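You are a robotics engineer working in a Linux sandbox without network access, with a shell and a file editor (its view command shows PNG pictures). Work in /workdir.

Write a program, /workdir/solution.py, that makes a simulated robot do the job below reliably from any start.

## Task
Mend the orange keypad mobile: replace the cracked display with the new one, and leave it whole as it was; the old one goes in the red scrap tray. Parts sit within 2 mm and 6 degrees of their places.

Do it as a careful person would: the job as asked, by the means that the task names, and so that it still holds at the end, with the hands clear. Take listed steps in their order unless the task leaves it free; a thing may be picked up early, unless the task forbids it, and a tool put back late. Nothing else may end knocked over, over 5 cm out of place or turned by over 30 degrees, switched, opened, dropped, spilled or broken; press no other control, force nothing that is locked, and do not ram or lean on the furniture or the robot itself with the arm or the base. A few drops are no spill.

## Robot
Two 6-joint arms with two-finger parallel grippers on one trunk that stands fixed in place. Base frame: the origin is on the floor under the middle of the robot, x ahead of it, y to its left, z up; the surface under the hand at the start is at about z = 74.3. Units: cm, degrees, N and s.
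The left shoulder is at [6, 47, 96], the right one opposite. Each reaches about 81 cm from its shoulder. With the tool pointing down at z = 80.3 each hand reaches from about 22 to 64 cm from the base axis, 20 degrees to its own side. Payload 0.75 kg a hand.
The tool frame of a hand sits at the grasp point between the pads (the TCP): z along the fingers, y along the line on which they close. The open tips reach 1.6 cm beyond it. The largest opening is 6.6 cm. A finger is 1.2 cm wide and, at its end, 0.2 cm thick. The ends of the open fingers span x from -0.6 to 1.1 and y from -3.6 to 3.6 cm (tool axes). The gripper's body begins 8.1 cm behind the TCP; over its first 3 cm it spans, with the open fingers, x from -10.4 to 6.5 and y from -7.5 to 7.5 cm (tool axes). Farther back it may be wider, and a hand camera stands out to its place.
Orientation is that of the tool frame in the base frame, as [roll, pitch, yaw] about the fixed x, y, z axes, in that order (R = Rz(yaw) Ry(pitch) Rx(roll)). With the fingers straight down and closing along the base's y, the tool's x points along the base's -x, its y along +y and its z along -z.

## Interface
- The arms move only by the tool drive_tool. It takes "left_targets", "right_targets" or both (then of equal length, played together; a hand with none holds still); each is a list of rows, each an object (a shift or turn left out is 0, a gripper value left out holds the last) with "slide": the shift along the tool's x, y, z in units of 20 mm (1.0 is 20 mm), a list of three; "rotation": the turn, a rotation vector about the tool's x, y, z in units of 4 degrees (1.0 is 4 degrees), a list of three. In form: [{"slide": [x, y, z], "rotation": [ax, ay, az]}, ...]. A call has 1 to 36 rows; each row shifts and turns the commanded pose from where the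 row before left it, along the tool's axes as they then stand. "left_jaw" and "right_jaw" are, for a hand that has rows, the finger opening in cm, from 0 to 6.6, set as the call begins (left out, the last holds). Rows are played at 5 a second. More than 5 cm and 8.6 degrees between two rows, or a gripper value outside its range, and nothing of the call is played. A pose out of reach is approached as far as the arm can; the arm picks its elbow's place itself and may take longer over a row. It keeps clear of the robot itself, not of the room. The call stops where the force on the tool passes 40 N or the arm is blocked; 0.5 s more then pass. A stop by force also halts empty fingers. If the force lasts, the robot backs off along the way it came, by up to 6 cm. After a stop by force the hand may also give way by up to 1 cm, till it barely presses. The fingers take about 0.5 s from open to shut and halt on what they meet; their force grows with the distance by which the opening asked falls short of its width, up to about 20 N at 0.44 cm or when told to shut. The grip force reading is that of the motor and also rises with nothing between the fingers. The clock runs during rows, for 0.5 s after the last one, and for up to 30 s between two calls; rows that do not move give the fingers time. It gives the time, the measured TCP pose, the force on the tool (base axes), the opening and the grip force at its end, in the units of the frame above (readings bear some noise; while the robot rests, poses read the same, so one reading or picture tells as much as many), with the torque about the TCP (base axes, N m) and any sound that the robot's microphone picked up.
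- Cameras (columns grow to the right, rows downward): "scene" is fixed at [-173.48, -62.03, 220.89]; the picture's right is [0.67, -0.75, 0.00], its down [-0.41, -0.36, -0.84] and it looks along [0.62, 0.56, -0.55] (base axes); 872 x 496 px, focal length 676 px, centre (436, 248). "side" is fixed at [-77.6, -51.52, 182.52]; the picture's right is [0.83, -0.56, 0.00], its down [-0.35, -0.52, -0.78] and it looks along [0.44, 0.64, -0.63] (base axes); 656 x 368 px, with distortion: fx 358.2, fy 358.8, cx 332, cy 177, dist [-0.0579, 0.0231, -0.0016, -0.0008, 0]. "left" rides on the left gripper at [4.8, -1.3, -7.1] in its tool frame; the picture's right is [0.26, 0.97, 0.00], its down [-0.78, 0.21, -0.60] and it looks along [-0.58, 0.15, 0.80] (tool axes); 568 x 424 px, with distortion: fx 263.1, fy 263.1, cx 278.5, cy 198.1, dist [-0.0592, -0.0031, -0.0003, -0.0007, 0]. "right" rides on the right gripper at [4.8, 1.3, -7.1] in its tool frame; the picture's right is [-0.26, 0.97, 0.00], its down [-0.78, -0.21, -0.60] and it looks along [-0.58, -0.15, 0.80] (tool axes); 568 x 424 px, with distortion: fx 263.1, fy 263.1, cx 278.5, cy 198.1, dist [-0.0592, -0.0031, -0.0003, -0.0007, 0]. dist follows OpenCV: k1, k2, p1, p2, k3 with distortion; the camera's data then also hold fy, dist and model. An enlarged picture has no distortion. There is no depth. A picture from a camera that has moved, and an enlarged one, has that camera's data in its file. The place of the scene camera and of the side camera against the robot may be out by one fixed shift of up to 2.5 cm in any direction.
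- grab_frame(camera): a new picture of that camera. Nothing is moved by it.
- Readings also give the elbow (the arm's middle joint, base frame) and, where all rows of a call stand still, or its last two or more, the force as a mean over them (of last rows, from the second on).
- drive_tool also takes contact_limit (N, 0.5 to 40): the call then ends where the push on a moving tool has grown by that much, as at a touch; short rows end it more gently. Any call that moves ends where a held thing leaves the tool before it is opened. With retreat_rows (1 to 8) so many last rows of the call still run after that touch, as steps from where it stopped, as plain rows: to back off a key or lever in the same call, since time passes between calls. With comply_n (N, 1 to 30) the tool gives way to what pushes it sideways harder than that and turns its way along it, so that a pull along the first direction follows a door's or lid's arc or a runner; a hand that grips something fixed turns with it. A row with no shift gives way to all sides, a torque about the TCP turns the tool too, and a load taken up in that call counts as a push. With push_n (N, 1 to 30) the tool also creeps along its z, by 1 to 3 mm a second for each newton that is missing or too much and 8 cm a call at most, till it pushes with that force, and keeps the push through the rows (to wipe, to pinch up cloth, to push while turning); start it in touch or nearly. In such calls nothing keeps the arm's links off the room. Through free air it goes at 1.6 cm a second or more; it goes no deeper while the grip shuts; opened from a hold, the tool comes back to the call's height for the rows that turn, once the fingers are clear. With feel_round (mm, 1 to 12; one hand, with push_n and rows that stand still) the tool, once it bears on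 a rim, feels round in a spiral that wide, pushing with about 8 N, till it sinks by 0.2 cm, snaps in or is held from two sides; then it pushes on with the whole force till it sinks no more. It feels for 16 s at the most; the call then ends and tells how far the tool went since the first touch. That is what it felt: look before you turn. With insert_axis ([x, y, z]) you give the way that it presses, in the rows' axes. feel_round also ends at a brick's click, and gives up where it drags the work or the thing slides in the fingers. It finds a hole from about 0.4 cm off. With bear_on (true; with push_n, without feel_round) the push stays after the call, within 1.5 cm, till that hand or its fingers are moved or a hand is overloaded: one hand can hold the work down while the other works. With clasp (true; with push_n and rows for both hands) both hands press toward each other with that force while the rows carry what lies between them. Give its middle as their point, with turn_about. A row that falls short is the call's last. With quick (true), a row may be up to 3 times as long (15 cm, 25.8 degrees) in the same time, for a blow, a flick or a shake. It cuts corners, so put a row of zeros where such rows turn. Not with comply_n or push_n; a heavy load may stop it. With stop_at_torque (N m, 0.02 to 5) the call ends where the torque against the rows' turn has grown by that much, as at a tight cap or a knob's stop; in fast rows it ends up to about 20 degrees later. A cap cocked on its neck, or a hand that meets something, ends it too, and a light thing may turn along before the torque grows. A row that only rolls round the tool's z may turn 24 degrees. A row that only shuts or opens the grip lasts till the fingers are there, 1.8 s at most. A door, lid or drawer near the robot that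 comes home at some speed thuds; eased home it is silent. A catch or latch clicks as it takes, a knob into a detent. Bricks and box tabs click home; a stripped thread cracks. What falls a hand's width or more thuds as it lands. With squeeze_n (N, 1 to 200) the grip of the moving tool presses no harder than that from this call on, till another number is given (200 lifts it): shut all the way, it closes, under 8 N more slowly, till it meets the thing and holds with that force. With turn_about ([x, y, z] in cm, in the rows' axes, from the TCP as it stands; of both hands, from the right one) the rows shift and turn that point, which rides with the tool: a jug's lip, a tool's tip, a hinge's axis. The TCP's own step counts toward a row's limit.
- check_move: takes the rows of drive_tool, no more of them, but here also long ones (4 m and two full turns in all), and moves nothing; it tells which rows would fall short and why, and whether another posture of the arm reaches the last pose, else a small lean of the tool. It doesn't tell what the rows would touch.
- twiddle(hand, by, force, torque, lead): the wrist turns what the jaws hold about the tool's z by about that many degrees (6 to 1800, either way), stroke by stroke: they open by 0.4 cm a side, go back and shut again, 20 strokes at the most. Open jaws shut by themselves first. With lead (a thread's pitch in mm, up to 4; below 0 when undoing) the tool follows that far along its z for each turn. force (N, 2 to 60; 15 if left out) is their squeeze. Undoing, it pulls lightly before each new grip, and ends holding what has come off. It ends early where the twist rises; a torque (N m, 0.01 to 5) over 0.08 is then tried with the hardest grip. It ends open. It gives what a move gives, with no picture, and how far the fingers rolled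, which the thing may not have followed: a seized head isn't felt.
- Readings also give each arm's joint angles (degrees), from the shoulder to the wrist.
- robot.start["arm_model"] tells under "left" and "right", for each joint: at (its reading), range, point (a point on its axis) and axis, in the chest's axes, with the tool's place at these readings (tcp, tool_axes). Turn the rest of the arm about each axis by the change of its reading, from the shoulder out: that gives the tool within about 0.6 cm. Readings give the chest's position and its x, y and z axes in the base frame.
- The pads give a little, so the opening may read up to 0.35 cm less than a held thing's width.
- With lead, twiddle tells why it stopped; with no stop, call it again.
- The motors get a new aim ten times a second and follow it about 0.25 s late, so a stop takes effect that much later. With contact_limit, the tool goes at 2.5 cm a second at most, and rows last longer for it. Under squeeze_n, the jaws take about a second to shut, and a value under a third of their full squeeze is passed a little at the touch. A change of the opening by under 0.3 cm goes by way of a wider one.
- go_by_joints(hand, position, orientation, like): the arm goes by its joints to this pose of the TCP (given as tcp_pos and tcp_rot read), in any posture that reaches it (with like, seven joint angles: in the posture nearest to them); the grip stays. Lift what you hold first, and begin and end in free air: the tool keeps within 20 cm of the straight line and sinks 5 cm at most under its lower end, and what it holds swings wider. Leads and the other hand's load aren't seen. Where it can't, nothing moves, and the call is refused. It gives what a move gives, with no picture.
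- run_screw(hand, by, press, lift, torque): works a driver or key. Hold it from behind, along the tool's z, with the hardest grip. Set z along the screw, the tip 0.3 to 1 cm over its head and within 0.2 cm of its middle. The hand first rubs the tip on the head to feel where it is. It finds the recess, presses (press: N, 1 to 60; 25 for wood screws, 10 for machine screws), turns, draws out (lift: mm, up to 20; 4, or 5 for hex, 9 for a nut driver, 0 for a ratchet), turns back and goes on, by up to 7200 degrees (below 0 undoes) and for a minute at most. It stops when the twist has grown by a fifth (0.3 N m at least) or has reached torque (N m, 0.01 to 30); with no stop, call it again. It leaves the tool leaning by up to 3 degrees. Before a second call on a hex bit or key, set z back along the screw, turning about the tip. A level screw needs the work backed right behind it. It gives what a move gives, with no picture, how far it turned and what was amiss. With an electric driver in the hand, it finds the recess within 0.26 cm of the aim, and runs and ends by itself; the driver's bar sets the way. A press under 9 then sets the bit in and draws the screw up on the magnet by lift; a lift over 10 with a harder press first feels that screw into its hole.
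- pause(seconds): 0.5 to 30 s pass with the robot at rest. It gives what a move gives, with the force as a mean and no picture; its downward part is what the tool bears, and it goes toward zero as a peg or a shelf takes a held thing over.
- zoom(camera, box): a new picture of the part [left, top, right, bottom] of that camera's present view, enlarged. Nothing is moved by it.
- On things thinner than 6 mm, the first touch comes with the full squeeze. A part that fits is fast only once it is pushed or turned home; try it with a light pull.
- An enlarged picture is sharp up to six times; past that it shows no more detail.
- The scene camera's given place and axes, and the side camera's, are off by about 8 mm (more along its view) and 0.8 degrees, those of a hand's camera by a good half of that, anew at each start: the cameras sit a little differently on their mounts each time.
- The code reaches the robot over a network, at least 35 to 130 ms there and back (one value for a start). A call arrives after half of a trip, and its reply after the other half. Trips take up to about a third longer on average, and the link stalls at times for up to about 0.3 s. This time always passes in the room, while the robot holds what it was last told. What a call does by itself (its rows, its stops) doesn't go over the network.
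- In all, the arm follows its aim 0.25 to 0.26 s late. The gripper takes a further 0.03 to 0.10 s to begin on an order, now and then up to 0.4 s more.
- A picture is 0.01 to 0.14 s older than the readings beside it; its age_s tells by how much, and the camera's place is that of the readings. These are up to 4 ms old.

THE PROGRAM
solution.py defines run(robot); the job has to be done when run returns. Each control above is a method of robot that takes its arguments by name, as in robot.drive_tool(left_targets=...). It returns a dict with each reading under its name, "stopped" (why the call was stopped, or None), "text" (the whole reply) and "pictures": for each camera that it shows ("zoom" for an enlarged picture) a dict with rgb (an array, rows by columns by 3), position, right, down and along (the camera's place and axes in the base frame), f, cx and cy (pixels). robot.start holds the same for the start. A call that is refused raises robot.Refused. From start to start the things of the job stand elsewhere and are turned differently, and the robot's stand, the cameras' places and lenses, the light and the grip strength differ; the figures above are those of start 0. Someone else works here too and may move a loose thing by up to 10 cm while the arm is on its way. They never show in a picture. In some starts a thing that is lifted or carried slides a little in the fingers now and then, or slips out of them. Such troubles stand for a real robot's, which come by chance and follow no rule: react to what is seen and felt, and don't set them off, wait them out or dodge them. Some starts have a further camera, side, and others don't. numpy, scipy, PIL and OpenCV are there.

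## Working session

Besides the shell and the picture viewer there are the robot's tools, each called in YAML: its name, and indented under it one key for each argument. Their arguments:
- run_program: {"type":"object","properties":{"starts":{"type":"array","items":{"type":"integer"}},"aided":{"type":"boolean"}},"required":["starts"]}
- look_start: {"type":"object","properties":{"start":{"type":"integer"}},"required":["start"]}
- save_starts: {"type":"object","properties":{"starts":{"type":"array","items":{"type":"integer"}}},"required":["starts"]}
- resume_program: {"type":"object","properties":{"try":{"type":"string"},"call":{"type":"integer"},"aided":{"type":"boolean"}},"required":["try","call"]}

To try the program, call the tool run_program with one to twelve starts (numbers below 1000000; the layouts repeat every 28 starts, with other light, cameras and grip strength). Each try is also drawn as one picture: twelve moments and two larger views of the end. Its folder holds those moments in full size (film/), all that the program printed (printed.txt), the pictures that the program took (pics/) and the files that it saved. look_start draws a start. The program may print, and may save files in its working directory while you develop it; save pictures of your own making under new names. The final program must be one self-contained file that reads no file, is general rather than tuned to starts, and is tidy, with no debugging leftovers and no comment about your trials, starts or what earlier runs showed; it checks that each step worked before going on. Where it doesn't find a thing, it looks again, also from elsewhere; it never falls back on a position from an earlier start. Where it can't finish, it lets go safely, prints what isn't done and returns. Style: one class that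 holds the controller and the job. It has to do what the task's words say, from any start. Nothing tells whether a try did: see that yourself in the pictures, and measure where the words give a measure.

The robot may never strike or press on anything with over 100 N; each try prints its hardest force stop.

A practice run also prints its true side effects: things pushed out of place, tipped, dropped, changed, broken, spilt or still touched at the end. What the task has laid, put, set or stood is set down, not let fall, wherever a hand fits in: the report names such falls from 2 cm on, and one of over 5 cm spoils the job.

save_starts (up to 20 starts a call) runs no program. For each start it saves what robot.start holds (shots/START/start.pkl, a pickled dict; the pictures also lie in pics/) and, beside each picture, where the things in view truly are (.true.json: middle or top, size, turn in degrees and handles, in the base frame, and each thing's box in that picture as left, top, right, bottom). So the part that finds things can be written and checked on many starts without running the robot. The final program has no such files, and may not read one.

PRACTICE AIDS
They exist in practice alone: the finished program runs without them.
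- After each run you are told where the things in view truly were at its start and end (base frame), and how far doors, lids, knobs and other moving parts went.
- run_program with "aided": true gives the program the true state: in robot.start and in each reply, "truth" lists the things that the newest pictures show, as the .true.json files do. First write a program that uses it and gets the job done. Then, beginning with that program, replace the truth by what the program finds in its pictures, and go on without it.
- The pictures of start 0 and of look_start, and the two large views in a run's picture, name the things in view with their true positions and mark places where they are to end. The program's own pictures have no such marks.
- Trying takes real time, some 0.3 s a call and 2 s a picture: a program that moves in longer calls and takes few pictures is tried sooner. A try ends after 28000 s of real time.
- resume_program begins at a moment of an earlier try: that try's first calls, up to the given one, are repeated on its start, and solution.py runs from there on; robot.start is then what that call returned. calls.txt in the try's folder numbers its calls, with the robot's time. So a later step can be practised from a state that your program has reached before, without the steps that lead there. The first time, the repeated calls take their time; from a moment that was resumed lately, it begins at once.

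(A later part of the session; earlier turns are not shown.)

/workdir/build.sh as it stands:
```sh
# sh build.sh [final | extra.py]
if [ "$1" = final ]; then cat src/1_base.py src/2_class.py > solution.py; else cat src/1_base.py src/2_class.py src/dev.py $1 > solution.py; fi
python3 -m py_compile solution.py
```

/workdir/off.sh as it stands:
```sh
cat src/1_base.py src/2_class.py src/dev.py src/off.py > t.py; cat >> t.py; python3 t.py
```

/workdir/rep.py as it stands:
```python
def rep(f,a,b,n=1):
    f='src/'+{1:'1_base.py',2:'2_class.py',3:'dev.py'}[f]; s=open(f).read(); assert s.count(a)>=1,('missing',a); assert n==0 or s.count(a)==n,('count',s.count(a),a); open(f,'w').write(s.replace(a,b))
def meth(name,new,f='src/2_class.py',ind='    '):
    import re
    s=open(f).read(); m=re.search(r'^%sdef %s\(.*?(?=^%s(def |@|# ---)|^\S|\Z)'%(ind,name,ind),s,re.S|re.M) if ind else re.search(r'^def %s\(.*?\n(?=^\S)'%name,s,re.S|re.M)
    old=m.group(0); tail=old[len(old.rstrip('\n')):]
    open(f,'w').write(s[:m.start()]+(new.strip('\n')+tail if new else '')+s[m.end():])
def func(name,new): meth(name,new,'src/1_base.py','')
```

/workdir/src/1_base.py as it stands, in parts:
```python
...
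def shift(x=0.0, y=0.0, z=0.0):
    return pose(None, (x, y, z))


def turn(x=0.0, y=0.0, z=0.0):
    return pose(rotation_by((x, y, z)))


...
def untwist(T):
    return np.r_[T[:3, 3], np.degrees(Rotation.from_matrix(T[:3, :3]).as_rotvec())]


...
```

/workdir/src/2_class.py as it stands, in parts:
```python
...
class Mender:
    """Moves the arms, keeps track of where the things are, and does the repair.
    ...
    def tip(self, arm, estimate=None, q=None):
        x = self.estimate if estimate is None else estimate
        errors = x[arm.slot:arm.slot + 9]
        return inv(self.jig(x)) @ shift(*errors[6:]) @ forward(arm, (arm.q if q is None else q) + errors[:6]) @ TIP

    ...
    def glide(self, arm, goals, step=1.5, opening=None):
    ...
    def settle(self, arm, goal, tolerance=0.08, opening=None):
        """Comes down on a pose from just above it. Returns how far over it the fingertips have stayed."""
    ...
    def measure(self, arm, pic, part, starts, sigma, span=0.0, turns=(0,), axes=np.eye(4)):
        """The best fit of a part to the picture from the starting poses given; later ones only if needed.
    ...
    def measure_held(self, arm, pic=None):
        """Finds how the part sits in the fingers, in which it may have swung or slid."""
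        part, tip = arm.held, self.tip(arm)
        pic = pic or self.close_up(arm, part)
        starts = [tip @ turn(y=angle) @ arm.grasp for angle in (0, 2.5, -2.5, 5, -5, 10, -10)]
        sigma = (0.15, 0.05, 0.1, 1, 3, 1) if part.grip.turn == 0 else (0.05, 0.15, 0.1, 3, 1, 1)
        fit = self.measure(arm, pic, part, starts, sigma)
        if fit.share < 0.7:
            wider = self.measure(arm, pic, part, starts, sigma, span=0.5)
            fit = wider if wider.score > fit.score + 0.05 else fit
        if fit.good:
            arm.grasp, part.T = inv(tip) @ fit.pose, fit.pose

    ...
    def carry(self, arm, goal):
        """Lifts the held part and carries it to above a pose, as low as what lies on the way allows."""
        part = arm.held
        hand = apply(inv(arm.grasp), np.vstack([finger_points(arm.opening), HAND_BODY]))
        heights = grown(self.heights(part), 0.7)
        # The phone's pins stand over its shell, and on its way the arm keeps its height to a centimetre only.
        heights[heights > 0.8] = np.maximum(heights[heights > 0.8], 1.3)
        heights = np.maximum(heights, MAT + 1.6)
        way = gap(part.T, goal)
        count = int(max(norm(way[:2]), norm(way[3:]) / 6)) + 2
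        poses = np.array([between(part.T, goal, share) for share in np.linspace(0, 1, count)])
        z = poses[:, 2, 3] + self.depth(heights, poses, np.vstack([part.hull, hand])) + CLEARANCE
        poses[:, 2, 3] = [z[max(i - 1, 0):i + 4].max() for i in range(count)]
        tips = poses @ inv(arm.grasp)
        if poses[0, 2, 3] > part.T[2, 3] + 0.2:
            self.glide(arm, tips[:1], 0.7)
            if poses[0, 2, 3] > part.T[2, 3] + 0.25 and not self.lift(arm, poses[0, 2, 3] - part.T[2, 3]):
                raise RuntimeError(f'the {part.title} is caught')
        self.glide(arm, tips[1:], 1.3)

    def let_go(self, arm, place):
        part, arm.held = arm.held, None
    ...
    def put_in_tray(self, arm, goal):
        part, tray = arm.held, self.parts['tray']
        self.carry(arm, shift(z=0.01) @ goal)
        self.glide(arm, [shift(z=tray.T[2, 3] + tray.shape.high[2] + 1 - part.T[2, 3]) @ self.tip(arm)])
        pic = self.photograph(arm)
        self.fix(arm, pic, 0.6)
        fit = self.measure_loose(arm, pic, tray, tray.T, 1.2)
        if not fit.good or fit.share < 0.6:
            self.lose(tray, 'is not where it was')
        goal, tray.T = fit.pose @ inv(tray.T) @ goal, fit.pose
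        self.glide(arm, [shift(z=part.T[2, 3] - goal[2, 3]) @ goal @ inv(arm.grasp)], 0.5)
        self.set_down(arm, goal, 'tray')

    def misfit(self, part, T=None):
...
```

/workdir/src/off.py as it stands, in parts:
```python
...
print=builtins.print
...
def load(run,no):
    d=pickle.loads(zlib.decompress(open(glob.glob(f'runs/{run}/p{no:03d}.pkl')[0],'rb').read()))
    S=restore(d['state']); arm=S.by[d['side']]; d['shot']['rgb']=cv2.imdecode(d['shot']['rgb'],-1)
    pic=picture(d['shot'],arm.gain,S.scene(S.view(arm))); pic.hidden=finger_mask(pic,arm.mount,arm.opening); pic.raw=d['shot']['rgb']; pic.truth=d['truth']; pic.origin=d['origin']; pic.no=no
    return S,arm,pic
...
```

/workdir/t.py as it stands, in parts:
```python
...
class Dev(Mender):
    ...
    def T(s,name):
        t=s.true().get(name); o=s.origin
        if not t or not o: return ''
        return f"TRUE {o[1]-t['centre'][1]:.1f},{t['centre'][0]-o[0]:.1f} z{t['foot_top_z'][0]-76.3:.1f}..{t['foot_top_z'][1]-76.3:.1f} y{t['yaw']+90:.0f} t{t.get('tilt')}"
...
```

```bash
cd /workdir && sed -n 283,392p src/2_class.py; cat src/off.py | head -40; sh off.sh <<'E'
S,arm,pic=load('047_start223',38)
part=arm.held; tip=S.tip(arm)
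import time
for angles in [(0,2.5,-2.5,5,-5,10,-10),range(-60,61,6),range(-60,61,4)]:
    t=time.process_time()
    starts=[tip@turn(y=a)@arm.grasp for a in angles]
    f=Mender.measure(S,arm,pic,part,starts,(0.15,0.05,0.1,1,3,1))
    print(f.good,f.share,f.count,f.colours,f.score,untwist(f.pose),time.process_time()-t)
    f=Mender.measure(S,arm,pic,part,starts,(0.15,0.05,0.1,1,3,1),span=0.5)
    print(f.good,f.share,f.count,f.colours,f.score,untwist(f.pose),time.process_time()-t)
print(untwist(part.T))
E
```

```text
    def photograph(self, arm, box=None):
        if box is None:
            reply, camera = self.robot.grab_frame(camera=arm.side), arm.side
        else:
            reply, camera = self.robot.zoom(camera=arm.side, box=[int(v) for v in box]), 'zoom'
        self.listen(reply)
        pic = picture(reply['pictures'][camera], arm.gain, self.scene(self.view(arm)))
        pic.hidden, arm.gain = finger_mask(pic, arm.mount, arm.opening), pic.gain
        return pic

    def close_up(self, arm, part, margin=0.3, also=()):
        pad = (margin, margin, 0)
        points = np.vstack([apply(part.T, box_corners(part.shape.low - pad, part.shape.high + pad)), *also])
        uv, size = project(arm.lens, apply(self.view(arm), points)), arm.lens.size
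        lo, hi = np.clip(uv.min(0) - 14, 0, size), np.clip(uv.max(0) + 14, 0, size)
        half = np.clip(max((hi - lo) / size), 0.25, 1) * size / 2
        middle = np.clip((lo + hi) / 2, half, size - half)
        return self.photograph(arm, np.r_[middle - half, middle + half])

    def known(self, but=None):
        return [part for part in self.parts.values() if part.place != 'lost' and part is not but]

    def scene(self, view, but=None):
        return [(JIG, view)] + [(part.shape, view @ part.T) for part in self.known(but)]

    def fit_jig(self, pic, guess, span, with_parts):
        """The jig as a picture shows it, by its own edges and, if so asked, by those of the parts in their seats."""
        moving = [0] + [i + 1 for i, part in enumerate(self.known()) if part.place != 'hand']
        traced = [0] + [i + 1 for i, part in enumerate(self.known()) if part.place == 'seat' and with_parts]
        scene, best = self.scene(guess), None
        if span < 1:
            # The rows of keys look alike, so a poor fit is tried again one row further on and one back.
            trials = ([(guess, 0)] if span < 0.5 else []) + [(guess @ shift(x), span) for x in (0, 0.96, -0.96)]
            turns, sigma, enough = (0,), (0.4, 0.4, 0.4, 1.5, 1.5, 1.5), 0.8
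        else:
            trials = [(guess @ shift(z=z), span) for z in (0, -0.7, 0.7, -1.4, 1.4)]
            turns, sigma, enough = (-6, -3, 0, 3, 6), (1, 1, 1, 4, 4, 3), 0.85
        for start, reach in trials:
            if reach:
                start = search(pic, moved(scene, moving, start @ inv(guess)), traced, start, reach, turns)
            fit = refine(pic, moved(scene, moving, start @ inv(guess)), moving, start, sigma, (6, 4, 3, 2), traced)
            fit.sure = fit.count >= 120 and fit.share > 0.72
            if best is None or fit.count > best.count and (fit.sure or norm(gap(guess, start)[:2]) < 2 * span):
                best = fit
            if best.share > enough:
                break
        return best

    def fix(self, arm, pic, span=None, guess=None):
        """Measures where the camera is against the jig and the parts in the phone, and corrects the estimate."""
        way, arm.way, drifting = min(arm.way, 40), 0.0, np.arange(arm.slot + 3, arm.slot + 9)
        self.covariance[drifting, drifting] += np.repeat([0.03, 0.012], 3) ** 2 * (way + 0.3) * (1 + way / 15)
        guess = self.view(arm) if guess is None else guess
        fit = self.fit_jig(pic, guess, span or 0.25 + way / 80, with_parts=True)
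        # An enlarged picture, for which no span is given, shows too little of the jig to go by that alone.
        if fit.share < 0.8 and span:
            alone = self.fit_jig(pic, guess, span, with_parts=False)
            fit = alone if alone.share > fit.share + 0.1 and alone.count >= 50 else fit
        if fit.count < 35 or fit.share < (0.5 if span else 0.6) + 8 / fit.count:
            return False

        def error(x):
            return untwist(inv(self.tip(arm, x) @ arm.mount @ fit.T))

        x, noise = self.estimate, fit.covariance + np.diag(np.repeat([0.008, 0.04], 3) ** 2)
        for _ in range(2):
            residual = error(x)
            H = np.stack([(error(x + 1e-3 * d) - residual) * 1e3 for d in np.eye(len(x))], 1)
            surprise, weight = -residual - H @ (self.estimate - x), inv(H @ self.covariance @ H.T + noise)
            gain = self.covariance @ H.T @ weight
            x = self.estimate + gain @ surprise
        # A fit to few edges may have caught the wrong ones, so it must agree with what is known.
        if surprise @ weight @ surprise > 30 and not fit.sure:
            return False
        self.estimate, self.covariance = x, self.covariance - gain @ H @ self.covariance
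        if arm.held:
            arm.held.T = self.tip(arm) @ arm.grasp
        return True

    def measure(self, arm, pic, part, starts, sigma, span=0.0, turns=(0,), axes=np.eye(4)):
        """The best fit of a part to the picture from the starting poses given; later ones only if needed.

        sigma, span and turns refer to the axes, which are given in the part's frame.
        """
        view, best = self.view(arm), None
        others = self.scene(view, but=part)
        k = len(others)

        def scene(form, T):
            return others + [(form, T @ inv(axes))]

        for start in starts:
            forms = [part.shape] + [as_lit(part.shape, start)] * (part.name in SMALL)
            form, T = forms[-1 if slope(start) > TUMBLED else 0], view @ start @ axes
            if span:
                T = search(pic, scene(form, T), [k], T, span, turns)
            fit = refine(pic, scene(form, T), [k], T, sigma, (8, 5, 3, 2))
            fit.pose = inv(view) @ fit.T @ inv(axes)
            fit.colours, fit.explained = max(agreement(pic, scene(form, fit.T), k) for form in forms)
            fit.score = fit.share * min(1, fit.count / 20) + 0.5 * fit.colours
            fit.sure = fit.share > 0.68 and fit.count >= max(40, 0.1 * len(part.shape.points))
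            fit.good = fit.share > 0.45 and fit.count >= 10 and fit.colours > 0.12 or fit.share > 0.8 and fit.count >= 60
            if best is None or fit.score > best.score + 0.02:
                best = fit
            if best.good and best.share > 0.8:
                break
        return best

    def ground(self, part):
        """A map of the heights of what a part can lie on."""
import zlib,glob,sys
def L(*a): builtins.print(*a)
print=builtins.print
def restore(st,start=0):
    d=pickle.load(open(f'shots/{start}/start.pkl','rb'))
    S=Mender(Record(start=d,Refused=ValueError)); S.estimate=st['estimate']; S.covariance=st['covariance']
    for a,b in zip(S.arms,st['arms']): a.__dict__.update(b); a.held=a.held and S.parts[a.held]
    by={a.side:a for a in S.arms}; S.active=by.get(st['active']); S.by=by
    for n,p in st['parts'].items():
        S.parts[n].__dict__.update(p)
        if 'grip' in p: S.parts[n].grip=Record(**{**p['grip'],'arm':by[p['grip']['arm']]})
    S.clutter=st['clutter'].astype('f4'); S.ribs=st.get('ribs',st['clutter']*np.nan).astype('f4'); S.mat_seen=st['mat_seen']; S.off_mat=st.get('off_mat',S.off_mat); S.clicks=st['clicks']
    return S
def load(run,no):
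    d=pickle.loads(zlib.decompress(open(glob.glob(f'runs/{run}/p{no:03d}.pkl')[0],'rb').read()))
    S=restore(d['state']); arm=S.by[d['side']]; d['shot']['rgb']=cv2.imdecode(d['shot']['rgb'],-1)
    pic=picture(d['shot'],arm.gain,S.scene(S.view(arm))); pic.hidden=finger_mask(pic,arm.mount,arm.opening); pic.raw=d['shot']['rgb']; pic.truth=d['truth']; pic.origin=d['origin']; pic.no=no
    return S,arm,pic
def final(run): 
    m,st=pickle.load(open(glob.glob(f'runs/{run}/moves.pkl')[0],'rb')); return restore(st),m
def rect(pic,T,z,xr,yr,s=80,step=1):
    xs=np.arange(xr[0],xr[1],1/s); ys=np.arange(yr[1],yr[0],-1/s)
    im=np.clip(sample(pic.rgb,project(pic,apply(T,np.stack([*np.meshgrid(xs,ys),np.full((len(ys),len(xs)),z)],-1)))),0,255).astype('u1')
    for x in np.arange(np.ceil(xr[0]),xr[1],step):
        u=int(round((x-xr[0])*s)); im[::6,min(u,im.shape[1]-1)]=(255,0,0); cv2.putText(im,f'{x:g}',(u+2,11),0,.4,(255,255,0))
    for y in np.arange(np.ceil(yr[0]+1e-6),yr[1],step):
        v=int(round((yr[1]-y)*s)); im[min(v,len(im)-1),::6]=(255,0,0); cv2.putText(im,f'{y:g}',(2,v-2),0,.4,(255,255,0))
    return im
def tile(ims,cols,out='m.png'):
    h=max(i.shape[0] for i in ims);w=max(i.shape[1] for i in ims); rows=(len(ims)+cols-1)//cols
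    M=np.zeros((rows*h,cols*w,3),np.uint8)
    for k,i in enumerate(ims): M[k//cols*h:k//cols*h+i.shape[0],k%cols*w:k%cols*w+i.shape[1]]=i
    cv2.imwrite(out,M[:,:,::-1])
def mapimg(S,extra=(),s=2,text=''):
    H=S.heights(extra=extra,surroundings=False); im=np.zeros(H.shape+(3,),'u1'); c=np.fmax(S.clutter,S.ribs)
    im[np.isnan(c)]=(40,40,40); im[c<.3]=(60,110,170); im[c>=.3]=(150,60,60); im[S.off_mat>0]//=2
    m=H>MAT+.05; im[m]=np.clip(120+(H[m,None]+2)*30,0,255)
    im=cv2.resize(im[::-1],None,fx=s,fy=s,interpolation=0); cv2.putText(im,text,(3,14),0,.5,(255,255,0)); return im
def residuals(pic,S,arm,part,T):
    """mean outward residual (cm) of each solid's edges, by side, with xy/yaw refitted at the known height"""
True 0.930835734870317 323 0.35460177063941956 1.108136620190027 [ -3.86 -16.16  -0.14   1.75  10.39  -0.14] 0.05354356100000002
True 0.930835734870317 323 0.3547212481498718 1.108196358945253 [ -3.86 -16.16  -0.14   1.75  10.4   -0.14] 0.12783499799999998
True 0.9279538904899135 322 0.352810800075531 1.104359290527679 [ -3.86 -16.16  -0.15   1.69  10.61  -0.17] 0.3680066820000001
True 0.9279538904899135 322 0.352810800075531 1.104359290527679 [ -3.86 -16.16  -0.15   1.69  10.61  -0.17] 0.8831959110000001
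True 0.9279538904899135 322 0.352810800075531 1.104359290527679 [ -3.86 -16.16  -0.15   1.69  10.61  -0.17] 0.5264114530000001
True 0.9279538904899135 322 0.352810800075531 1.104359290527679 [ -3.86 -16.16  -0.15   1.69  10.61  -0.17] 1.2361791059999998
[ -3.73 -16.2    0.47   0.01  -0.18  -0.11]
```

```bash
cd /workdir && python3 - <<'E'
from rep import *
rep(2,'''                raise RuntimeError(f'the {part.title} is caught')
        self.glide(arm, tips[1:], 1.3)
''','''                raise RuntimeError(f'the {part.title} is caught')
        self.glide(arm, tips[1:], 1.3)
        self.measure_held(arm)
''')
rep(2,'''        part = arm.held
        self.measure_held(arm)
        if self.settle(arm, shift(z=-0.1)''','''        part = arm.held
        if self.settle(arm, shift(z=-0.1)''')
rep(2,'''        self.glide(arm, [shift(z=part.T[2, 3] - goal[2, 3]) @ goal @ inv(arm.grasp)], 0.5)
''','''        self.glide(arm, [shift(z=part.T[2, 3] - goal[2, 3]) @ goal @ inv(arm.grasp)], 0.5)
        self.measure_held(arm)
''')
rep(2,"for angle in (0, 2.5, -2.5, 5, -5, 10, -10)]","for angle in (0, 2.5, -2.5, 5, -5, 10, -10, 16, -16, 24, -24)]")
E
sh build.sh; sed -n 1,55p src/2_class.py; sed -n 1,18p src/1_base.py
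```

```text
# ---------------------------------------------------------------- the controller and the job

TABLE = 74.3
LEANS = (15, 20, 10, 25, 30, 0, -15, -25)
STEEP_LEANS = LEANS + tuple(sign * lean for lean in range(38, 160, 10) for sign in (1, -1))
CLEARANCE = 0.75
FINGER_ROOM = 1.2
OPEN = 6.6
STEPS, FAILURES = 120, 14


class Mender:
    """Moves the arms, keeps track of where the things are, and does the repair.

    A step that fails raises RuntimeError; mend() then backs off and tries again from what it sees.
    """

    def __init__(self, robot):
        self.robot = robot
        self.arms = [self.make_arm(side, 4 + 9 * i) for i, side in enumerate(('left', 'right'))]
        self.active = None
        # What the pictures teach: the jig's x, y, z and yaw in the base frame, then for each arm the errors of its
        # six joint readings and a shift.
        self.estimate = np.r_[0, 0, TABLE - MAT, -90, np.zeros(18)]
        self.covariance = np.diag(np.r_[3, 3, 0.6, 6, np.tile([0.4, 0.6, 0.8, 2, 2, 3, 0.2, 0.2, 0.2], 2)] ** 2)
        # A part's place is one of: seat, mat (set down there), loose, hand, tray, lost.
        # It is unchecked while it is not sure that it lies right in its seat, and each check is more lenient than the
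        # one before. failed lists the grips that missed it.
        self.parts = {name: Record(**vars(k), name=name, T=k.seat, place='lost' if name in ('new', 'tray') else 'seat',
                                   unchecked=False, checks=0, failed=[]) for name, k in KINDS.items()}
        self.clicks = KINDS['cover'].clicks
        self.mat_seen = np.zeros(MAP.shape[:2], np.uint8)
        self.ribs, self.clutter = np.full((2, *MAP.shape[:2]), np.nan, np.float32)
        self.off_mat = np.zeros(MAP.shape[:2], np.uint8)
        self.read(robot.start)
        for arm in self.arms:
            arm.aim, arm.hold = arm.reading, arm.q
            arm.lens = lens_of(robot.start['pictures'][arm.side])
            arm.mount = inv(arm.reading @ TIP) @ arm.lens.given

    def make_arm(self, side, slot):
        model = self.robot.start['arm_model'][side]
        chain = np.array([model['point'][i] for i in (1, 3, 5)] + [model['tcp']])
        arm = Record(side=side, slot=slot, shoulder=chain[0] + self.robot.start['chest position'],
                     links=norm(np.diff(chain, axis=0), axis=1), held=None, gripped=0.0, way=0.0, gain=(1, 1, 1),
                     leads=np.array([-FRICTION, FRICTION]))
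        q = inverse(arm, pose(np.array(model['tool_axes']).T, np.add(model['tcp'], arm.shoulder - chain[0])))
        joints = [0, 1, 3, 4, 5, 6]
        zero = (q - np.array(model['at'])[joints]) * [0, 1, 1, 0, 1, 0]
        arm.lowest, arm.highest = np.array(model['range'])[joints].T + zero
        # The arm is kept off the stretched elbow and the stretched wrist.
        arm.lowest[[2, 4]] = 9, 15
        return arm
"""Mends the keypad mobile: takes it apart, swaps the cracked display for the new one and closes it again.

Lengths are in cm, angles in degrees, poses are 4x4 matrices. The work is done in the jig's frame: its origin is the
middle of the jig's top, x points to the phone's camera end and z up. A part's origin is the middle of its foot.
"""
from contextlib import suppress
from copy import copy
from itertools import product
from types import SimpleNamespace as Record

import cv2
import numpy as np
from numpy.linalg import inv, norm
from scipy.fft import irfft2, rfft2
from scipy.spatial.transform import Rotation


# ---------------------------------------------------------------- poses
```

run_program:
  starts: [228,229,230,231,232,233,234,235,236,237,238,239]
  aided: true

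```text
start 228: the program ran to its end; ended at 689 s after 602 calls; force stops 0; side effects: none; picture: runs/048_start228/film.png
truly, at the start (base frame, cm): new display middle [44.3, -15.8, 75.3], turned -77.0 degrees; front shell middle [45.0, 4.0, 76.9], turned -90.0 degrees; grey middle frame middle [45.0, 4.0, 77.3], turned -90.0 degrees; orange back cover middle [45.0, 4.0, 78.2], turned -90.0 degrees; red scrap tray top [32.0, -16.0, 74.7], turned -93.0 degrees; red scrap tray middle [32.0, -16.0, 75.5], turned -93.0 degrees; white spray pump middle [28.5, -34.3, 78.7], turned -90.0 degrees; yellow cloth middle [46.0, -37.5, 75.5]; phone repair leaflet middle [72.6, 7.2, 87.3], turned -96.0 degrees
truly, at the end (base frame, cm): new display middle [45.0, 0.7, 76.9], turned -90.0 degrees; blue main board middle [45.0, 4.0, 77.4], turned -90.0 degrees; green phone battery middle [45.0, 6.9, 77.8], turned -90.0 degrees; black speaker box middle [45.0, 0.5, 77.8], turned -90.0 degrees; camera module middle [45.0, -1.3, 77.8], turned -90.0 degrees; front shell middle [45.0, 4.0, 76.9], turned -90.0 degrees; grey middle frame middle [45.0, 4.0, 77.3], turned -90.0 degrees; orange back cover middle [45.0, 4.0, 78.2], turned -90.0 degrees; cracked display middle [32.1, -16.0, 75.0], turned -93.0 degrees; white spray pump middle [28.5, -34.3, 78.7], turned -90.0 degrees; yellow cloth middle [46.0, -37.5, 75.5]; red scrap tray middle [31.9, -16.0, 75.5], turned -93.0 degrees
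Trying again: the battery slipped out of the fingers.
The new display is in, the phone is closed and the cracked display lies in the tray.

start 229: the program ran to its end; ended at 751 s after 752 calls; force stops 0; side effects: none; picture: runs/048_start229/film.png
truly, at the start (base frame, cm): new display middle [50.1, -10.1, 75.4], turned -88.0 degrees; front shell middle [50.0, 9.0, 76.9], turned -90.0 degrees; grey middle frame middle [50.0, 9.0, 77.3], turned -90.0 degrees; orange back cover middle [50.0, 9.0, 78.2], turned -90.0 degrees; red scrap tray top [37.0, -11.0, 74.7], turned -93.0 degrees; red scrap tray middle [37.0, -11.0, 75.5], turned -93.0 degrees; white spray pump middle [33.5, -29.3, 78.7], turned -90.0 degrees; yellow cloth middle [51.0, -32.5, 75.5]
truly, at the end (base frame, cm): blue main board middle [50.0, 9.0, 77.4], turned -90.0 degrees; green phone battery middle [50.0, 11.9, 77.8], turned -90.0 degrees; black speaker box middle [50.0, 5.6, 77.8], turned -90.0 degrees; camera module middle [50.0, 3.8, 77.8], turned -90.0 degrees; grey middle frame middle [50.0, 9.0, 77.3], turned -90.0 degrees; orange back cover middle [50.0, 9.0, 78.2], turned -90.0 degrees; cracked display middle [37.2, -9.4, 75.0], turned -93.0 degrees; red scrap tray top [37.0, -11.0, 74.7], turned -93.0 degrees; white spray pump middle [33.5, -29.3, 78.7], turned -90.0 degrees; yellow cloth middle [51.0, -32.5, 75.5]; red scrap tray middle [37.0, -11.0, 75.5], turned -93.0 degrees
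Trying again: the middle frame slipped out of the fingers.
The new display is in, the phone is closed and the cracked display lies in the tray.

start 230: the program ran to its end; ended at 620 s after 594 calls; force stops 0; side effects: none; picture: runs/048_start230/film.png
truly, at the start (base frame, cm): new display middle [51.0, -4.9, 74.6], turned -113.0 degrees; front shell middle [45.0, 9.0, 76.9], turned -90.0 degrees; grey middle frame middle [45.0, 9.0, 77.3], turned -90.0 degrees; orange back cover middle [45.0, 9.0, 78.2], turned -90.0 degrees; red scrap tray top [32.0, -11.0, 74.7], turned -93.0 degrees; red scrap tray middle [32.0, -11.0, 75.5], turned -93.0 degrees; white spray pump middle [28.5, -29.3, 78.7], turned -90.0 degrees; yellow cloth middle [46.0, -32.5, 75.5]; phone repair leaflet middle [71.7, 3.3, 87.3], turned -87.0 degrees
truly, at the end (base frame, cm): new display middle [45.0, 5.8, 76.9], turned -90.0 degrees; front shell middle [45.0, 9.0, 76.9], turned -90.0 degrees; grey middle frame middle [45.0, 9.0, 77.3], turned -90.0 degrees; orange back cover middle [45.0, 9.0, 78.2], turned -90.0 degrees; cracked display middle [31.8, -10.9, 75.0], turned -93.0 degrees; red scrap tray top [31.9, -11.0, 74.7], turned -93.0 degrees; white spray pump middle [28.5, -29.3, 78.7], turned -90.0 degrees; yellow cloth middle [46.0, -32.5, 75.5]; red scrap tray middle [31.9, -11.0, 75.5], turned -93.0 degrees
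Trying again: the main board slipped out of the fingers.
The new display is in, the phone is closed and the cracked display lies in the tray.

start 231: the program ran to its end; ended at 671 s after 650 calls; force stops 0; side effects: none; picture: runs/048_start231/film.png
truly, at the start (base frame, cm): new display middle [50.7, -11.9, 75.1], turned -94.0 degrees; front shell middle [45.0, 4.0, 76.9], turned -90.0 degrees; grey middle frame middle [45.0, 4.0, 77.3], turned -90.0 degrees; orange back cover middle [45.0, 4.0, 78.2], turned -90.0 degrees; red scrap tray top [37.6, -14.2, 74.7], turned 88.0 degrees; white spray pump middle [28.5, -34.3, 78.7], turned -90.0 degrees; red scrap tray middle [37.6, -14.2, 75.5], turned 88.0 degrees; yellow cloth middle [46.0, -37.5, 75.5]
truly, at the end (base frame, cm): new display middle [45.0, 0.8, 76.9], turned -90.0 degrees; blue main board middle [45.0, 4.0, 77.4], turned -90.0 degrees; green phone battery middle [45.0, 6.9, 77.8], turned -90.0 degrees; black speaker box middle [44.9, 0.5, 77.8], turned -90.0 degrees; camera module middle [44.9, -1.2, 77.8], turned -90.0 degrees; front shell middle [45.0, 4.0, 76.9], turned -90.0 degrees; grey middle frame middle [45.0, 4.0, 77.3], turned -90.0 degrees; orange back cover middle [45.0, 4.0, 78.2], turned -90.0 degrees; cracked display middle [37.4, -14.2, 75.0], turned -93.0 degrees; red scrap tray top [37.4, -14.2, 74.7], turned 88.0 degrees; white spray pump middle [28.5, -34.3, 78.7], turned -90.0 degrees; yellow cloth middle [46.0, -37.5, 75.5]; red scrap tray middle [37.4, -14.2, 75.5], turned 88.0 degrees
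Trying again: the fingers missed the battery.
Trying again: the battery is not where it was.
The new display is in, the phone is closed and the cracked display lies in the tray.

start 232: the program ran to its end; ended at 883 s after 848 calls; force stops 0; side effects: none; picture: runs/048_start232/film.png
truly, at the start (base frame, cm): new display middle [43.0, -13.7, 75.0], turned -94.0 degrees; front shell middle [45.0, 4.0, 76.9], turned -90.0 degrees; grey middle frame middle [45.0, 4.0, 77.3], turned -90.0 degrees; orange back cover middle [45.0, 4.0, 78.2], turned -90.0 degrees; red scrap tray top [32.0, -16.0, 74.7], turned -93.0 degrees; white spray pump middle [28.5, -34.3, 78.7], turned -90.0 degrees; yellow cloth middle [46.0, -37.5, 75.5]; red scrap tray middle [32.0, -16.0, 75.5], turned -93.0 degrees; white tray middle [67.8, -48.0, 75.5], turned -90.0 degrees
truly, at the end (base frame, cm): new display middle [45.0, 0.8, 76.9], turned -90.0 degrees; blue main board middle [45.0, 4.0, 77.4], turned -90.0 degrees; green phone battery middle [45.0, 6.9, 77.8], turned -90.0 degrees; black speaker box middle [45.0, 0.6, 77.8], turned -90.0 degrees; camera module middle [45.0, -1.2, 77.8], turned -89.0 degrees; front shell middle [45.0, 4.0, 76.9], turned -90.0 degrees; grey middle frame middle [45.0, 4.0, 77.3], turned -90.0 degrees; orange back cover middle [45.0, 4.0, 78.2], turned -90.0 degrees; cracked display middle [32.1, -16.0, 75.0], turned -93.0 degrees; red scrap tray top [32.1, -15.9, 74.7], turned -93.0 degrees; white spray pump middle [28.5, -34.3, 78.7], turned -90.0 degrees; yellow cloth middle [46.0, -37.5, 75.5]; red scrap tray middle [32.1, -15.9, 75.5], turned -93.0 degrees
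Trying again: the new display is not where it was.
The new display is in, the phone is closed and the cracked display lies in the tray.

start 233: the program ran to its end; ended at 799 s after 707 calls; force stops 0; side effects: none; picture: runs/048_start233/film.png
truly, at the start (base frame, cm): new display middle [49.4, -18.7, 75.1], turned -102.0 degrees; front shell middle [45.0, 4.0, 76.9], turned -90.0 degrees; grey middle frame middle [45.0, 4.0, 77.3], turned -90.0 degrees; orange back cover middle [45.0, 4.0, 78.2], turned -90.0 degrees; red scrap tray top [32.0, -16.0, 74.7], turned -93.0 degrees; white spray pump middle [28.5, -34.3, 78.7], turned -90.0 degrees; red scrap tray middle [32.0, -16.0, 75.5], turned -93.0 degrees; yellow cloth middle [46.0, -37.5, 75.5]; phone repair leaflet middle [71.7, 9.9, 87.3], turned -94.0 degrees; white tray middle [67.8, -48.0, 75.5], turned -90.0 degrees
truly, at the end (base frame, cm): new display middle [45.0, 0.8, 76.9], turned -90.0 degrees; front shell middle [45.0, 4.0, 76.9], turned -90.0 degrees; grey middle frame middle [45.0, 4.0, 77.3], turned -90.0 degrees; orange back cover middle [45.0, 4.0, 78.2], turned -90.0 degrees; cracked display middle [31.8, -16.1, 75.0], turned -93.0 degrees; red scrap tray top [31.8, -16.0, 74.7], turned -93.0 degrees; white spray pump middle [28.5, -34.3, 78.7], turned -90.0 degrees; yellow cloth middle [46.0, -37.5, 75.5]; red scrap tray middle [31.8, -16.0, 75.5], turned -93.0 degrees
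Trying again: the middle frame slipped out of the fingers.
The new display is in, the phone is closed and the cracked display lies in the tray.

start 234: the program ran to its end; ended at 643 s after 636 calls; force stops 0; side effects: none; picture: runs/048_start234/film.png
truly, at the start (base frame, cm): new display middle [54.8, -8.8, 74.6], turned -91.0 degrees; front shell middle [45.0, 4.0, 76.9], turned -90.0 degrees; grey middle frame middle [45.0, 4.0, 77.3], turned -90.0 degrees; orange back cover middle [45.0, 4.0, 78.2], turned -90.0 degrees; red scrap tray top [32.0, -16.0, 74.7], turned -93.0 degrees; red scrap tray middle [32.0, -16.0, 75.5], turned -93.0 degrees; white spray pump middle [28.5, -34.3, 78.7], turned -90.0 degrees; yellow cloth middle [46.0, -37.5, 75.5]
truly, at the end (base frame, cm): new display middle [45.0, 0.7, 76.9], turned -90.0 degrees; front shell middle [45.0, 4.0, 76.9], turned -90.0 degrees; grey middle frame middle [45.0, 4.0, 77.3], turned -90.0 degrees; orange back cover middle [45.0, 4.0, 78.2], turned -90.0 degrees; cracked display middle [32.0, -15.8, 75.0], turned -93.0 degrees; red scrap tray top [31.8, -16.0, 74.7], turned -93.0 degrees; white spray pump middle [28.5, -34.3, 78.7], turned -90.0 degrees; yellow cloth middle [46.0, -37.5, 75.5]; red scrap tray middle [31.8, -16.0, 75.5], turned -93.0 degrees
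The new display is in, the phone is closed and the cracked display lies in the tray.

start 235: the program ran to its end; ended at 486 s after 418 calls; force stops 0; side effects: none; picture: runs/048_start235/film.png
truly, at the start (base frame, cm): new display middle [41.4, -22.7, 74.6], turned -97.0 degrees; front shell middle [45.0, -1.0, 76.9], turned -90.0 degrees; grey middle frame middle [45.0, -1.0, 77.3], turned -90.0 degrees; orange back cover middle [45.0, -1.0, 78.2], turned -90.0 degrees; red scrap tray top [32.0, -21.0, 74.7], turned -93.0 degrees; yellow cloth middle [46.0, -42.5, 75.5]; white spray pump middle [28.5, -39.3, 78.7], turned -90.0 degrees; red scrap tray middle [32.0, -21.0, 75.5], turned -93.0 degrees; white tray middle [67.8, -53.0, 75.5], turned -90.0 degrees; phone repair leaflet middle [71.3, -6.9, 87.3], turned -87.0 degrees
truly, at the end (base frame, cm): new display middle [45.0, -4.2, 76.9], turned -90.0 degrees; blue main board middle [53.1, 5.8, 74.5], turned -109.0 degrees; green phone battery middle [31.2, -10.7, 74.8], turned -90.0 degrees; black speaker box middle [37.7, -9.3, 74.8], turned -90.0 degrees; camera module middle [44.5, -12.4, 74.8], turned -90.0 degrees; front shell middle [45.0, -1.0, 76.9], turned -90.0 degrees; grey middle frame middle [28.8, 0.7, 75.0], turned -90.0 degrees; orange back cover middle [36.3, 0.4, 74.7], turned -90.0 degrees; cracked display middle [32.0, -21.1, 75.0], turned -93.0 degrees; red scrap tray top [31.8, -21.0, 74.7], turned -93.0 degrees; white spray pump middle [28.5, -39.3, 78.7], turned -90.0 degrees; red scrap tray middle [31.8, -21.0, 75.5], turned -93.0 degrees; yellow cloth middle [46.0, -42.5, 75.5]
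Trying again: the main board cannot be taken as it seems to lie.
Trying again: the main board cannot be taken as it seems to lie.
Trying again: the main board cannot be taken as it seems to lie.
Trying again: the main board cannot be taken as it seems to lie.
Trying again: the main board cannot be taken as it seems to lie.
Trying again: the main board cannot be taken as it seems to lie.
Trying again: the main board cannot be taken as it seems to lie.
Trying again: the main board cannot be taken as it seems to lie.
Trying again: the main board cannot be taken as it seems to lie.
Trying again: the main board cannot be taken as it seems to lie.
Trying again: the main board cannot be taken as it seems to lie.
Trying again: the main board cannot be taken as it seems to lie.
Trying again: the main board cannot be taken as it seems to lie.
Trying again: the main board cannot be taken as it seems to lie.
Trying again: the main board cannot be taken as it seems to lie.
Not finished: the main board cannot be taken as it seems to lie. Not in place: main board, middle frame, camera module, speaker, battery, back cover.

start 236: the program ran to its end; ended at 727 s after 646 calls; force stops 0; side effects: none; picture: runs/048_start236/film.png
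truly, at the start (base frame, cm): new display middle [51.3, -12.0, 75.2], turned -103.0 degrees; front shell middle [45.0, 4.0, 76.9], turned -90.0 degrees; grey middle frame middle [45.0, 4.0, 77.3], turned -90.0 degrees; orange back cover middle [45.0, 4.0, 78.2], turned -90.0 degrees; red scrap tray top [32.0, -16.0, 74.7], turned -93.0 degrees; red scrap tray middle [32.0, -16.0, 75.5], turned -93.0 degrees; white spray pump middle [28.5, -34.3, 78.7], turned -90.0 degrees; yellow cloth middle [46.0, -37.5, 75.5]; phone repair leaflet middle [71.7, -5.5, 87.3], turned -88.0 degrees
truly, at the end (base frame, cm): blue main board middle [45.0, 4.0, 77.4], turned -90.0 degrees; green phone battery middle [45.0, 6.8, 77.8], turned -90.0 degrees; black speaker box middle [45.0, 0.6, 77.8], turned -91.0 degrees; camera module middle [45.0, -1.2, 77.8], turned -90.0 degrees; front shell middle [45.0, 4.0, 76.9], turned -90.0 degrees; grey middle frame middle [45.0, 4.0, 77.3], turned -90.0 degrees; orange back cover middle [45.0, 4.0, 78.2], turned -90.0 degrees; cracked display middle [32.0, -15.9, 75.0], turned -93.0 degrees; red scrap tray top [32.0, -16.0, 74.7], turned -93.0 degrees; white spray pump middle [28.5, -34.3, 78.7], turned -90.0 degrees; yellow cloth middle [46.0, -37.5, 75.5]; red scrap tray middle [32.0, -16.0, 75.5], turned -93.0 degrees
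Trying again: the battery slipped out of the fingers.
The new display is in, the phone is closed and the cracked display lies in the tray.

start 237: the program ran to its end; ended at 600 s after 604 calls; force stops 0; side effects: none; picture: runs/048_start237/film.png
truly, at the start (base frame, cm): new display middle [44.4, -15.9, 75.0], turned -109.0 degrees; front shell middle [45.0, -1.0, 76.9], turned -90.0 degrees; grey middle frame middle [45.0, -1.0, 77.3], turned -90.0 degrees; orange back cover middle [45.0, -1.0, 78.2], turned -90.0 degrees; red scrap tray top [32.0, -21.0, 74.7], turned -93.0 degrees; red scrap tray middle [32.0, -21.0, 75.5], turned -93.0 degrees; white spray pump middle [28.5, -39.3, 78.7], turned -90.0 degrees; yellow cloth middle [46.0, -42.5, 75.5]
truly, at the end (base frame, cm): new display middle [45.0, -4.3, 76.9], turned -90.0 degrees; blue main board middle [45.0, -1.0, 77.4], turned -90.0 degrees; green phone battery middle [44.9, 1.9, 77.8], turned -90.0 degrees; black speaker box middle [45.0, -4.5, 77.8], turned -90.0 degrees; camera module middle [45.0, -6.2, 77.8], turned -90.0 degrees; front shell middle [45.0, -1.0, 76.9], turned -90.0 degrees; grey middle frame middle [45.0, -1.0, 77.3], turned -90.0 degrees; orange back cover middle [45.0, -1.0, 78.2], turned -89.0 degrees; cracked display middle [32.2, -20.9, 75.0], turned -93.0 degrees; red scrap tray top [32.3, -20.9, 74.7], turned -93.0 degrees; white spray pump middle [28.5, -39.3, 78.7], turned -90.0 degrees; red scrap tray middle [32.3, -20.9, 75.5], turned -93.0 degrees; yellow cloth middle [46.0, -42.5, 75.5]
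The new display is in, the phone is closed and the cracked display lies in the tray.

start 238: the program ran to its end; ended at 773 s after 735 calls; force stops 0; side effects: none; picture: runs/048_start238/film.png
truly, at the start (base frame, cm): new display middle [43.1, -17.9, 75.1], turned -113.0 degrees; front shell middle [45.0, 4.0, 76.9], turned -90.0 degrees; grey middle frame middle [45.0, 4.0, 77.3], turned -90.0 degrees; orange back cover middle [45.0, 4.0, 78.2], turned -90.0 degrees; red scrap tray top [32.0, -16.0, 74.7], turned -93.0 degrees; red scrap tray middle [32.0, -16.0, 75.5], turned -93.0 degrees; white spray pump middle [28.5, -34.3, 78.7], turned -90.0 degrees; yellow cloth middle [46.0, -37.5, 75.5]; phone repair leaflet middle [75.2, -4.3, 87.3], turned -98.0 degrees
truly, at the end (base frame, cm): new display middle [45.0, 0.7, 76.9], turned -90.0 degrees; blue main board middle [45.0, 4.0, 77.4], turned -90.0 degrees; green phone battery middle [45.0, 6.9, 77.8], turned -90.0 degrees; black speaker box middle [45.0, 0.6, 77.8], turned -90.0 degrees; camera module middle [45.0, -1.2, 77.8], turned -90.0 degrees; front shell middle [45.0, 4.0, 76.9], turned -90.0 degrees; grey middle frame middle [45.0, 4.0, 77.3], turned -90.0 degrees; orange back cover middle [45.0, 4.0, 78.2], turned -90.0 degrees; cracked display middle [31.9, -16.0, 75.0], turned -93.0 degrees; red scrap tray top [31.9, -16.0, 74.7], turned -93.0 degrees; white spray pump middle [28.5, -34.3, 78.7], turned -90.0 degrees; yellow cloth middle [46.0, -37.5, 75.5]; red scrap tray middle [31.9, -16.0, 75.5], turned -93.0 degrees
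The new display is in, the phone is closed and the cracked display lies in the tray.

start 239: the program ran to its end; ended at 758 s after 684 calls; force stops 0; side effects: none; picture: runs/048_start239/film.png
truly, at the start (base frame, cm): new display middle [41.0, -20.0, 74.6], turned -86.0 degrees; front shell middle [45.0, -1.0, 76.9], turned -90.0 degrees; grey middle frame middle [45.0, -1.0, 77.3], turned -90.0 degrees; orange back cover middle [45.0, -1.0, 78.2], turned -90.0 degrees; red scrap tray top [32.0, -21.0, 74.7], turned -93.0 degrees; red scrap tray middle [32.0, -21.0, 75.5], turned -93.0 degrees; white spray pump middle [28.5, -39.3, 78.7], turned -90.0 degrees; phone repair leaflet middle [72.8, 2.9, 87.3], turned -92.0 degrees; yellow cloth middle [46.0, -42.5, 75.5]
truly, at the end (base frame, cm): new display middle [45.0, -4.3, 76.9], turned -90.0 degrees; blue main board middle [45.0, -1.0, 77.4], turned -90.0 degrees; green phone battery middle [45.0, 1.8, 77.8], turned -90.0 degrees; black speaker box middle [44.9, -4.5, 77.8], turned -90.0 degrees; camera module middle [44.9, -6.2, 77.8], turned -90.0 degrees; front shell middle [45.0, -1.0, 76.9], turned -90.0 degrees; grey middle frame middle [45.0, -1.0, 77.3], turned -90.0 degrees; orange back cover middle [45.0, -1.0, 78.2], turned -90.0 degrees; cracked display middle [31.9, -20.9, 75.0], turned -93.0 degrees; red scrap tray top [31.7, -21.0, 74.7], turned -93.0 degrees; white spray pump middle [28.5, -39.3, 78.7], turned -90.0 degrees; red scrap tray middle [31.7, -21.0, 75.5], turned -93.0 degrees; yellow cloth middle [46.0, -42.5, 75.5]
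The new display is in, the phone is closed and the cracked display lies in the tray.
```

```bash
cd /workdir && python3 sm.py 048 | cut -c1-360; awk '/== pick board from seat/{f=1} f{print} /== pick old/{f=0}' runs/048_start235/log.txt | grep -v -e aim | sed 's/  */ /g' | cut -c1-175; grep -n -m2 -B4 -A6 "cannot be taken" runs/048_start235/log.txt | grep -v -e aim | sed 's/  */ /g' | cut -c1-175
```

```text
048_start228 15 picks: new<l r10 in1 | fram<m l15 in2 snap | batt<m l15 in0 !the battery slipped out of the fingers. | batt<l r30 in2 | cove<m l15 in2 snap | END t 688.5 calls 602 pics 124 cpu 35
048_start229 18 picks: new<l r15 | new<l r15 | boar<l l15 in1 | fram<m l15 in0 !the middle frame slipped out of the fingers. | fram<l l15 in4 snap pop snap | came<m l15 in2 | spea<m l15 in2 | batt<m l15 in2 | cove<m l15 in3 snap | END t 751.0 calls 752 pics 146 cpu 43
048_start230 15 picks: boar<s l15 !the main board slipped out of the fingers. | boar<l l15 | new<l r30 c4.4 in1 | fram<m l15 in3 snap | cove<m l15 in2 snap | END t 620.2 calls 594 pics 126 cpu 35
048_start231 16 picks: cove<s l15 s4 pop | new<l r15 in2 | fram<m l15 in2 snap | batt<m l15 !the fingers missed the battery. | batt<m l15 c4.5 !the battery is not where it was. | batt<l l10 c3.5 in2 | cove<m l15 in2 snap | END t 671.0 calls 650 pics 128 cpu 39
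048_start232 18 picks: cove<s l15 s5 pop | new<l r15 c4.1 !the new display is not where it was. | new<l r0 | new<m r15 in2 | boar<m l15 in2 | fram<m l15 in2 snap | came<m r15 in4 | came<l r15 in5 | cove<m l15 in2 snap | END t 882.5 calls 848 pics 146 cpu 40
048_start233 16 picks: new<l r15 | fram<m l15 in0 !the middle frame slipped out of the fingers. | fram<l l15 in3 snap pop snap pop | came<m r15 in2 | batt<m l15 s3 in1 snap | cove<m l15 in3 snap | END t 799.2 calls 707 pics 138 cpu 42
048_start234 17 picks: new<l r15 | new<l r20 | new<l r30 c9.0 in1 | boar<m l15 in2 | fram<m l15 in2 snap | cove<m l15 in2 snap | END t 643.2 calls 636 pics 128 cpu 33
048_start235 10 picks: new<l r10 in1 | boar<m l30 c4.5 !the main board cannot be taken as it seems to !the main board cannot be taken as it seems to !the main board cannot be taken as it seems to !the main board cannot be taken as it seems to !the main board cannot be taken as it seems to !the main board cannot be taken as it seems to !the main board cannot 
048_start236 16 picks: new<l r15 in1 | boar<m l15 in2 | fram<m l15 in2 snap | batt<m l15 in0 !the battery slipped out of the fingers. | batt<l r30 c7.7 in2 | cove<m l15 in2 snap | END t 727.0 calls 646 pics 134 cpu 58
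048_start237 14 picks: new<l r15 in1 | boar<m r15 in2 | fram<m r15 in2 snap | came<m r15 in2 | cove<m l15 in2 snap | END t 599.5 calls 604 pics 121 cpu 30
048_start238 17 picks: new<l r15 | fram<m l15 in3 snap pop snap | came<m l15 in2 | batt<l l15 in1 | cove<m l15 in2 snap | END t 773.1 calls 735 pics 137 cpu 37
048_start239 16 picks: new<l r15 in1 | fram<m r15 in3 snap pop snap pop | fram<l r15 | fram<m r15 in3 snap | cove<m l15 in2 snap | END t 757.8 calls 684 pics 144 cpu 48
== pick board from seat t=191.8 call 171 cpu 13 left at [ 1.2 -0. 0.31] dir 180 lean 25 cost 1.5
 p41 fix l ok 433/545 jump [-0.05 -0.05 -0.03 0.27 -0.07 0.03] tip [ 1.15 -0.32 2.58]
 p41 see board ok sh0.54 n112 col0.60 [-0.01 -0. 1.14 0.44 1.4 0.54] d [-0.01 -0. 0.24 0.44 1.4 0.54] TRUE 0.0,0.0 z0.9..1.3 y0 t0
 p41 see board ok sh0.56 n116 col0.63 [ 0. 0.03 0.94 0.18 -0.11 0.35] d [ 0. 0.03 0.04 0.18 -0.11 0.35] TRUE 0.0,0.0 z0.9..1.3 y0 t0
 p41 see board ok sh0.56 n116 col0.63 [ 0. 0.03 0.94 0.18 -0.11 0.35] d [ 0. 0.03 0.04 0.18 -0.11 0.35] TRUE 0.0,0.0 z0.9..1.3 y0 t0
 p41 see board ok sh0.78 n111 col0.50 [ 0.05 0.02 0.89 -0.16 -5.9 -0.2 ] d [ 0.05 0.02 -0.01 -0.16 -5.9 -0.2 ] TRUE 0.0,0.0 z0.9..1.3 y0 t0
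 settle 8 [ 0.14 0.02 0.11 0.21 -0.7 -0.33]
 shut w 2.98 tip [1.36 0. 1.35]
 p42 see board ok sh0.88 n135 col0.57 [ 0.19 0.24 1.86 0.77 -0.33 -0.16] d [-0.02 -0. 0.03 0.15 0.18 0.02] TRUE 0.2,0.2 z1.8..2.4 y0 t1
 held w 2.98 grasp off [-0.19 -0.01 -0.09 0.03 0.89 0.2 ] clicks 0
 carry to [-6. 7.75 -2. -0. -0. 0. ]
 p43 see board ok sh0.97 n150 col0.48 [-6.24 7.88 0.38 0.19 -0.1 0.42] d [ 0. -0. 0. -0.02 -0.08 0.1 ] TRUE -6.2,7.9 z0.4..0.9 y0 t0
 p44 fix l ok 518/565 jump [ 0.04 0.06 0.01 -0.17 -0.05 -0.04] tip [-4.81 7.95 0.8 ]
 settle 2 [-0.04 0.14 0.09 0.12 0.07 0. ]
 let go [-6.04 7.89 -2.01 0.12 0.07 0. ] F [-7.6, 4.9, 3.2]
 p45 see board ok sh0.99 n208 col0.61 [-6.06 7.74 -2. 0.02 0.09 0.02] d [-0.02 -0.15 0.01 -0.1 0.02 0.02] TRUE -6.1,7.7 z-2.0..-1.6 y0 t0
== pick old from seat t=225.9 call 201 cpu 15 right at [-0.4 0. 0.17] dir 180 lean 15 cost 0.7
184- p63 see board ok sh0.96 n128 col0.85 [-2.79 10.15 -2.03 -0.33 0.2 0.48] d [ 2.13 1.48 0.03 -0.48 -0.08 0.32] TRUE -2.8,10.1 z-2.0..-1.6 y1 t0
186- p65 fix l ok 47/54 jump [-0.28 -0.49 -0.26 -0.69 0.33 0.27] tip [-0.22 9.32 0.75]
187- settle 8 [-0.07 0.09 0.15 0.57 0.16 0.26]
188:PRINT Trying again: the main board cannot be taken as it seems to lie.
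191- p66 fix l ok 675/725 jump [ 0.39 0.43 0.12 0.37 -0.52 -0.5 ] tip [-7.75 9.67 8.41]
192- p67 see board ok sh0.96 n44 col0.81 [-7.19 9.99 -2.02 -0.03 0.1 -1.75] d [ 0.06 -0.01 -0.02 -0.03 0.1 -1.75] TRUE -7.2,10.0 z-2.0..-1.6 y-2 t0
194- p68 fix l FAILED 0/0 jump [0. 0. 0. 0. 0. 0.] tip [-4.8 12.15 1.18]
195- settle 6 [ 0.15 0.11 0.33 0.02 0.02 -0.05]
196:PRINT Trying again: the main board cannot be taken as it seems to lie.
199- p69 fix l ok 502/505 jump [ 0. 0.04 -0.03 -0.04 0.07 -0.03] tip [-11.09 8.79 8.52]
200- p70 see board ok sh0.76 n136 col0.65 [ -6.76 8.17 -1.11 -19.3 2.78 -18.72] d [ -0.06 0.15 0.89 -19.4 -0.61 1.09] TRUE -6.8,8.1 z-2.0..-1.6 y-19 t0
201-PRINT Trying again: the main board cannot be taken as it seems to lie.
```

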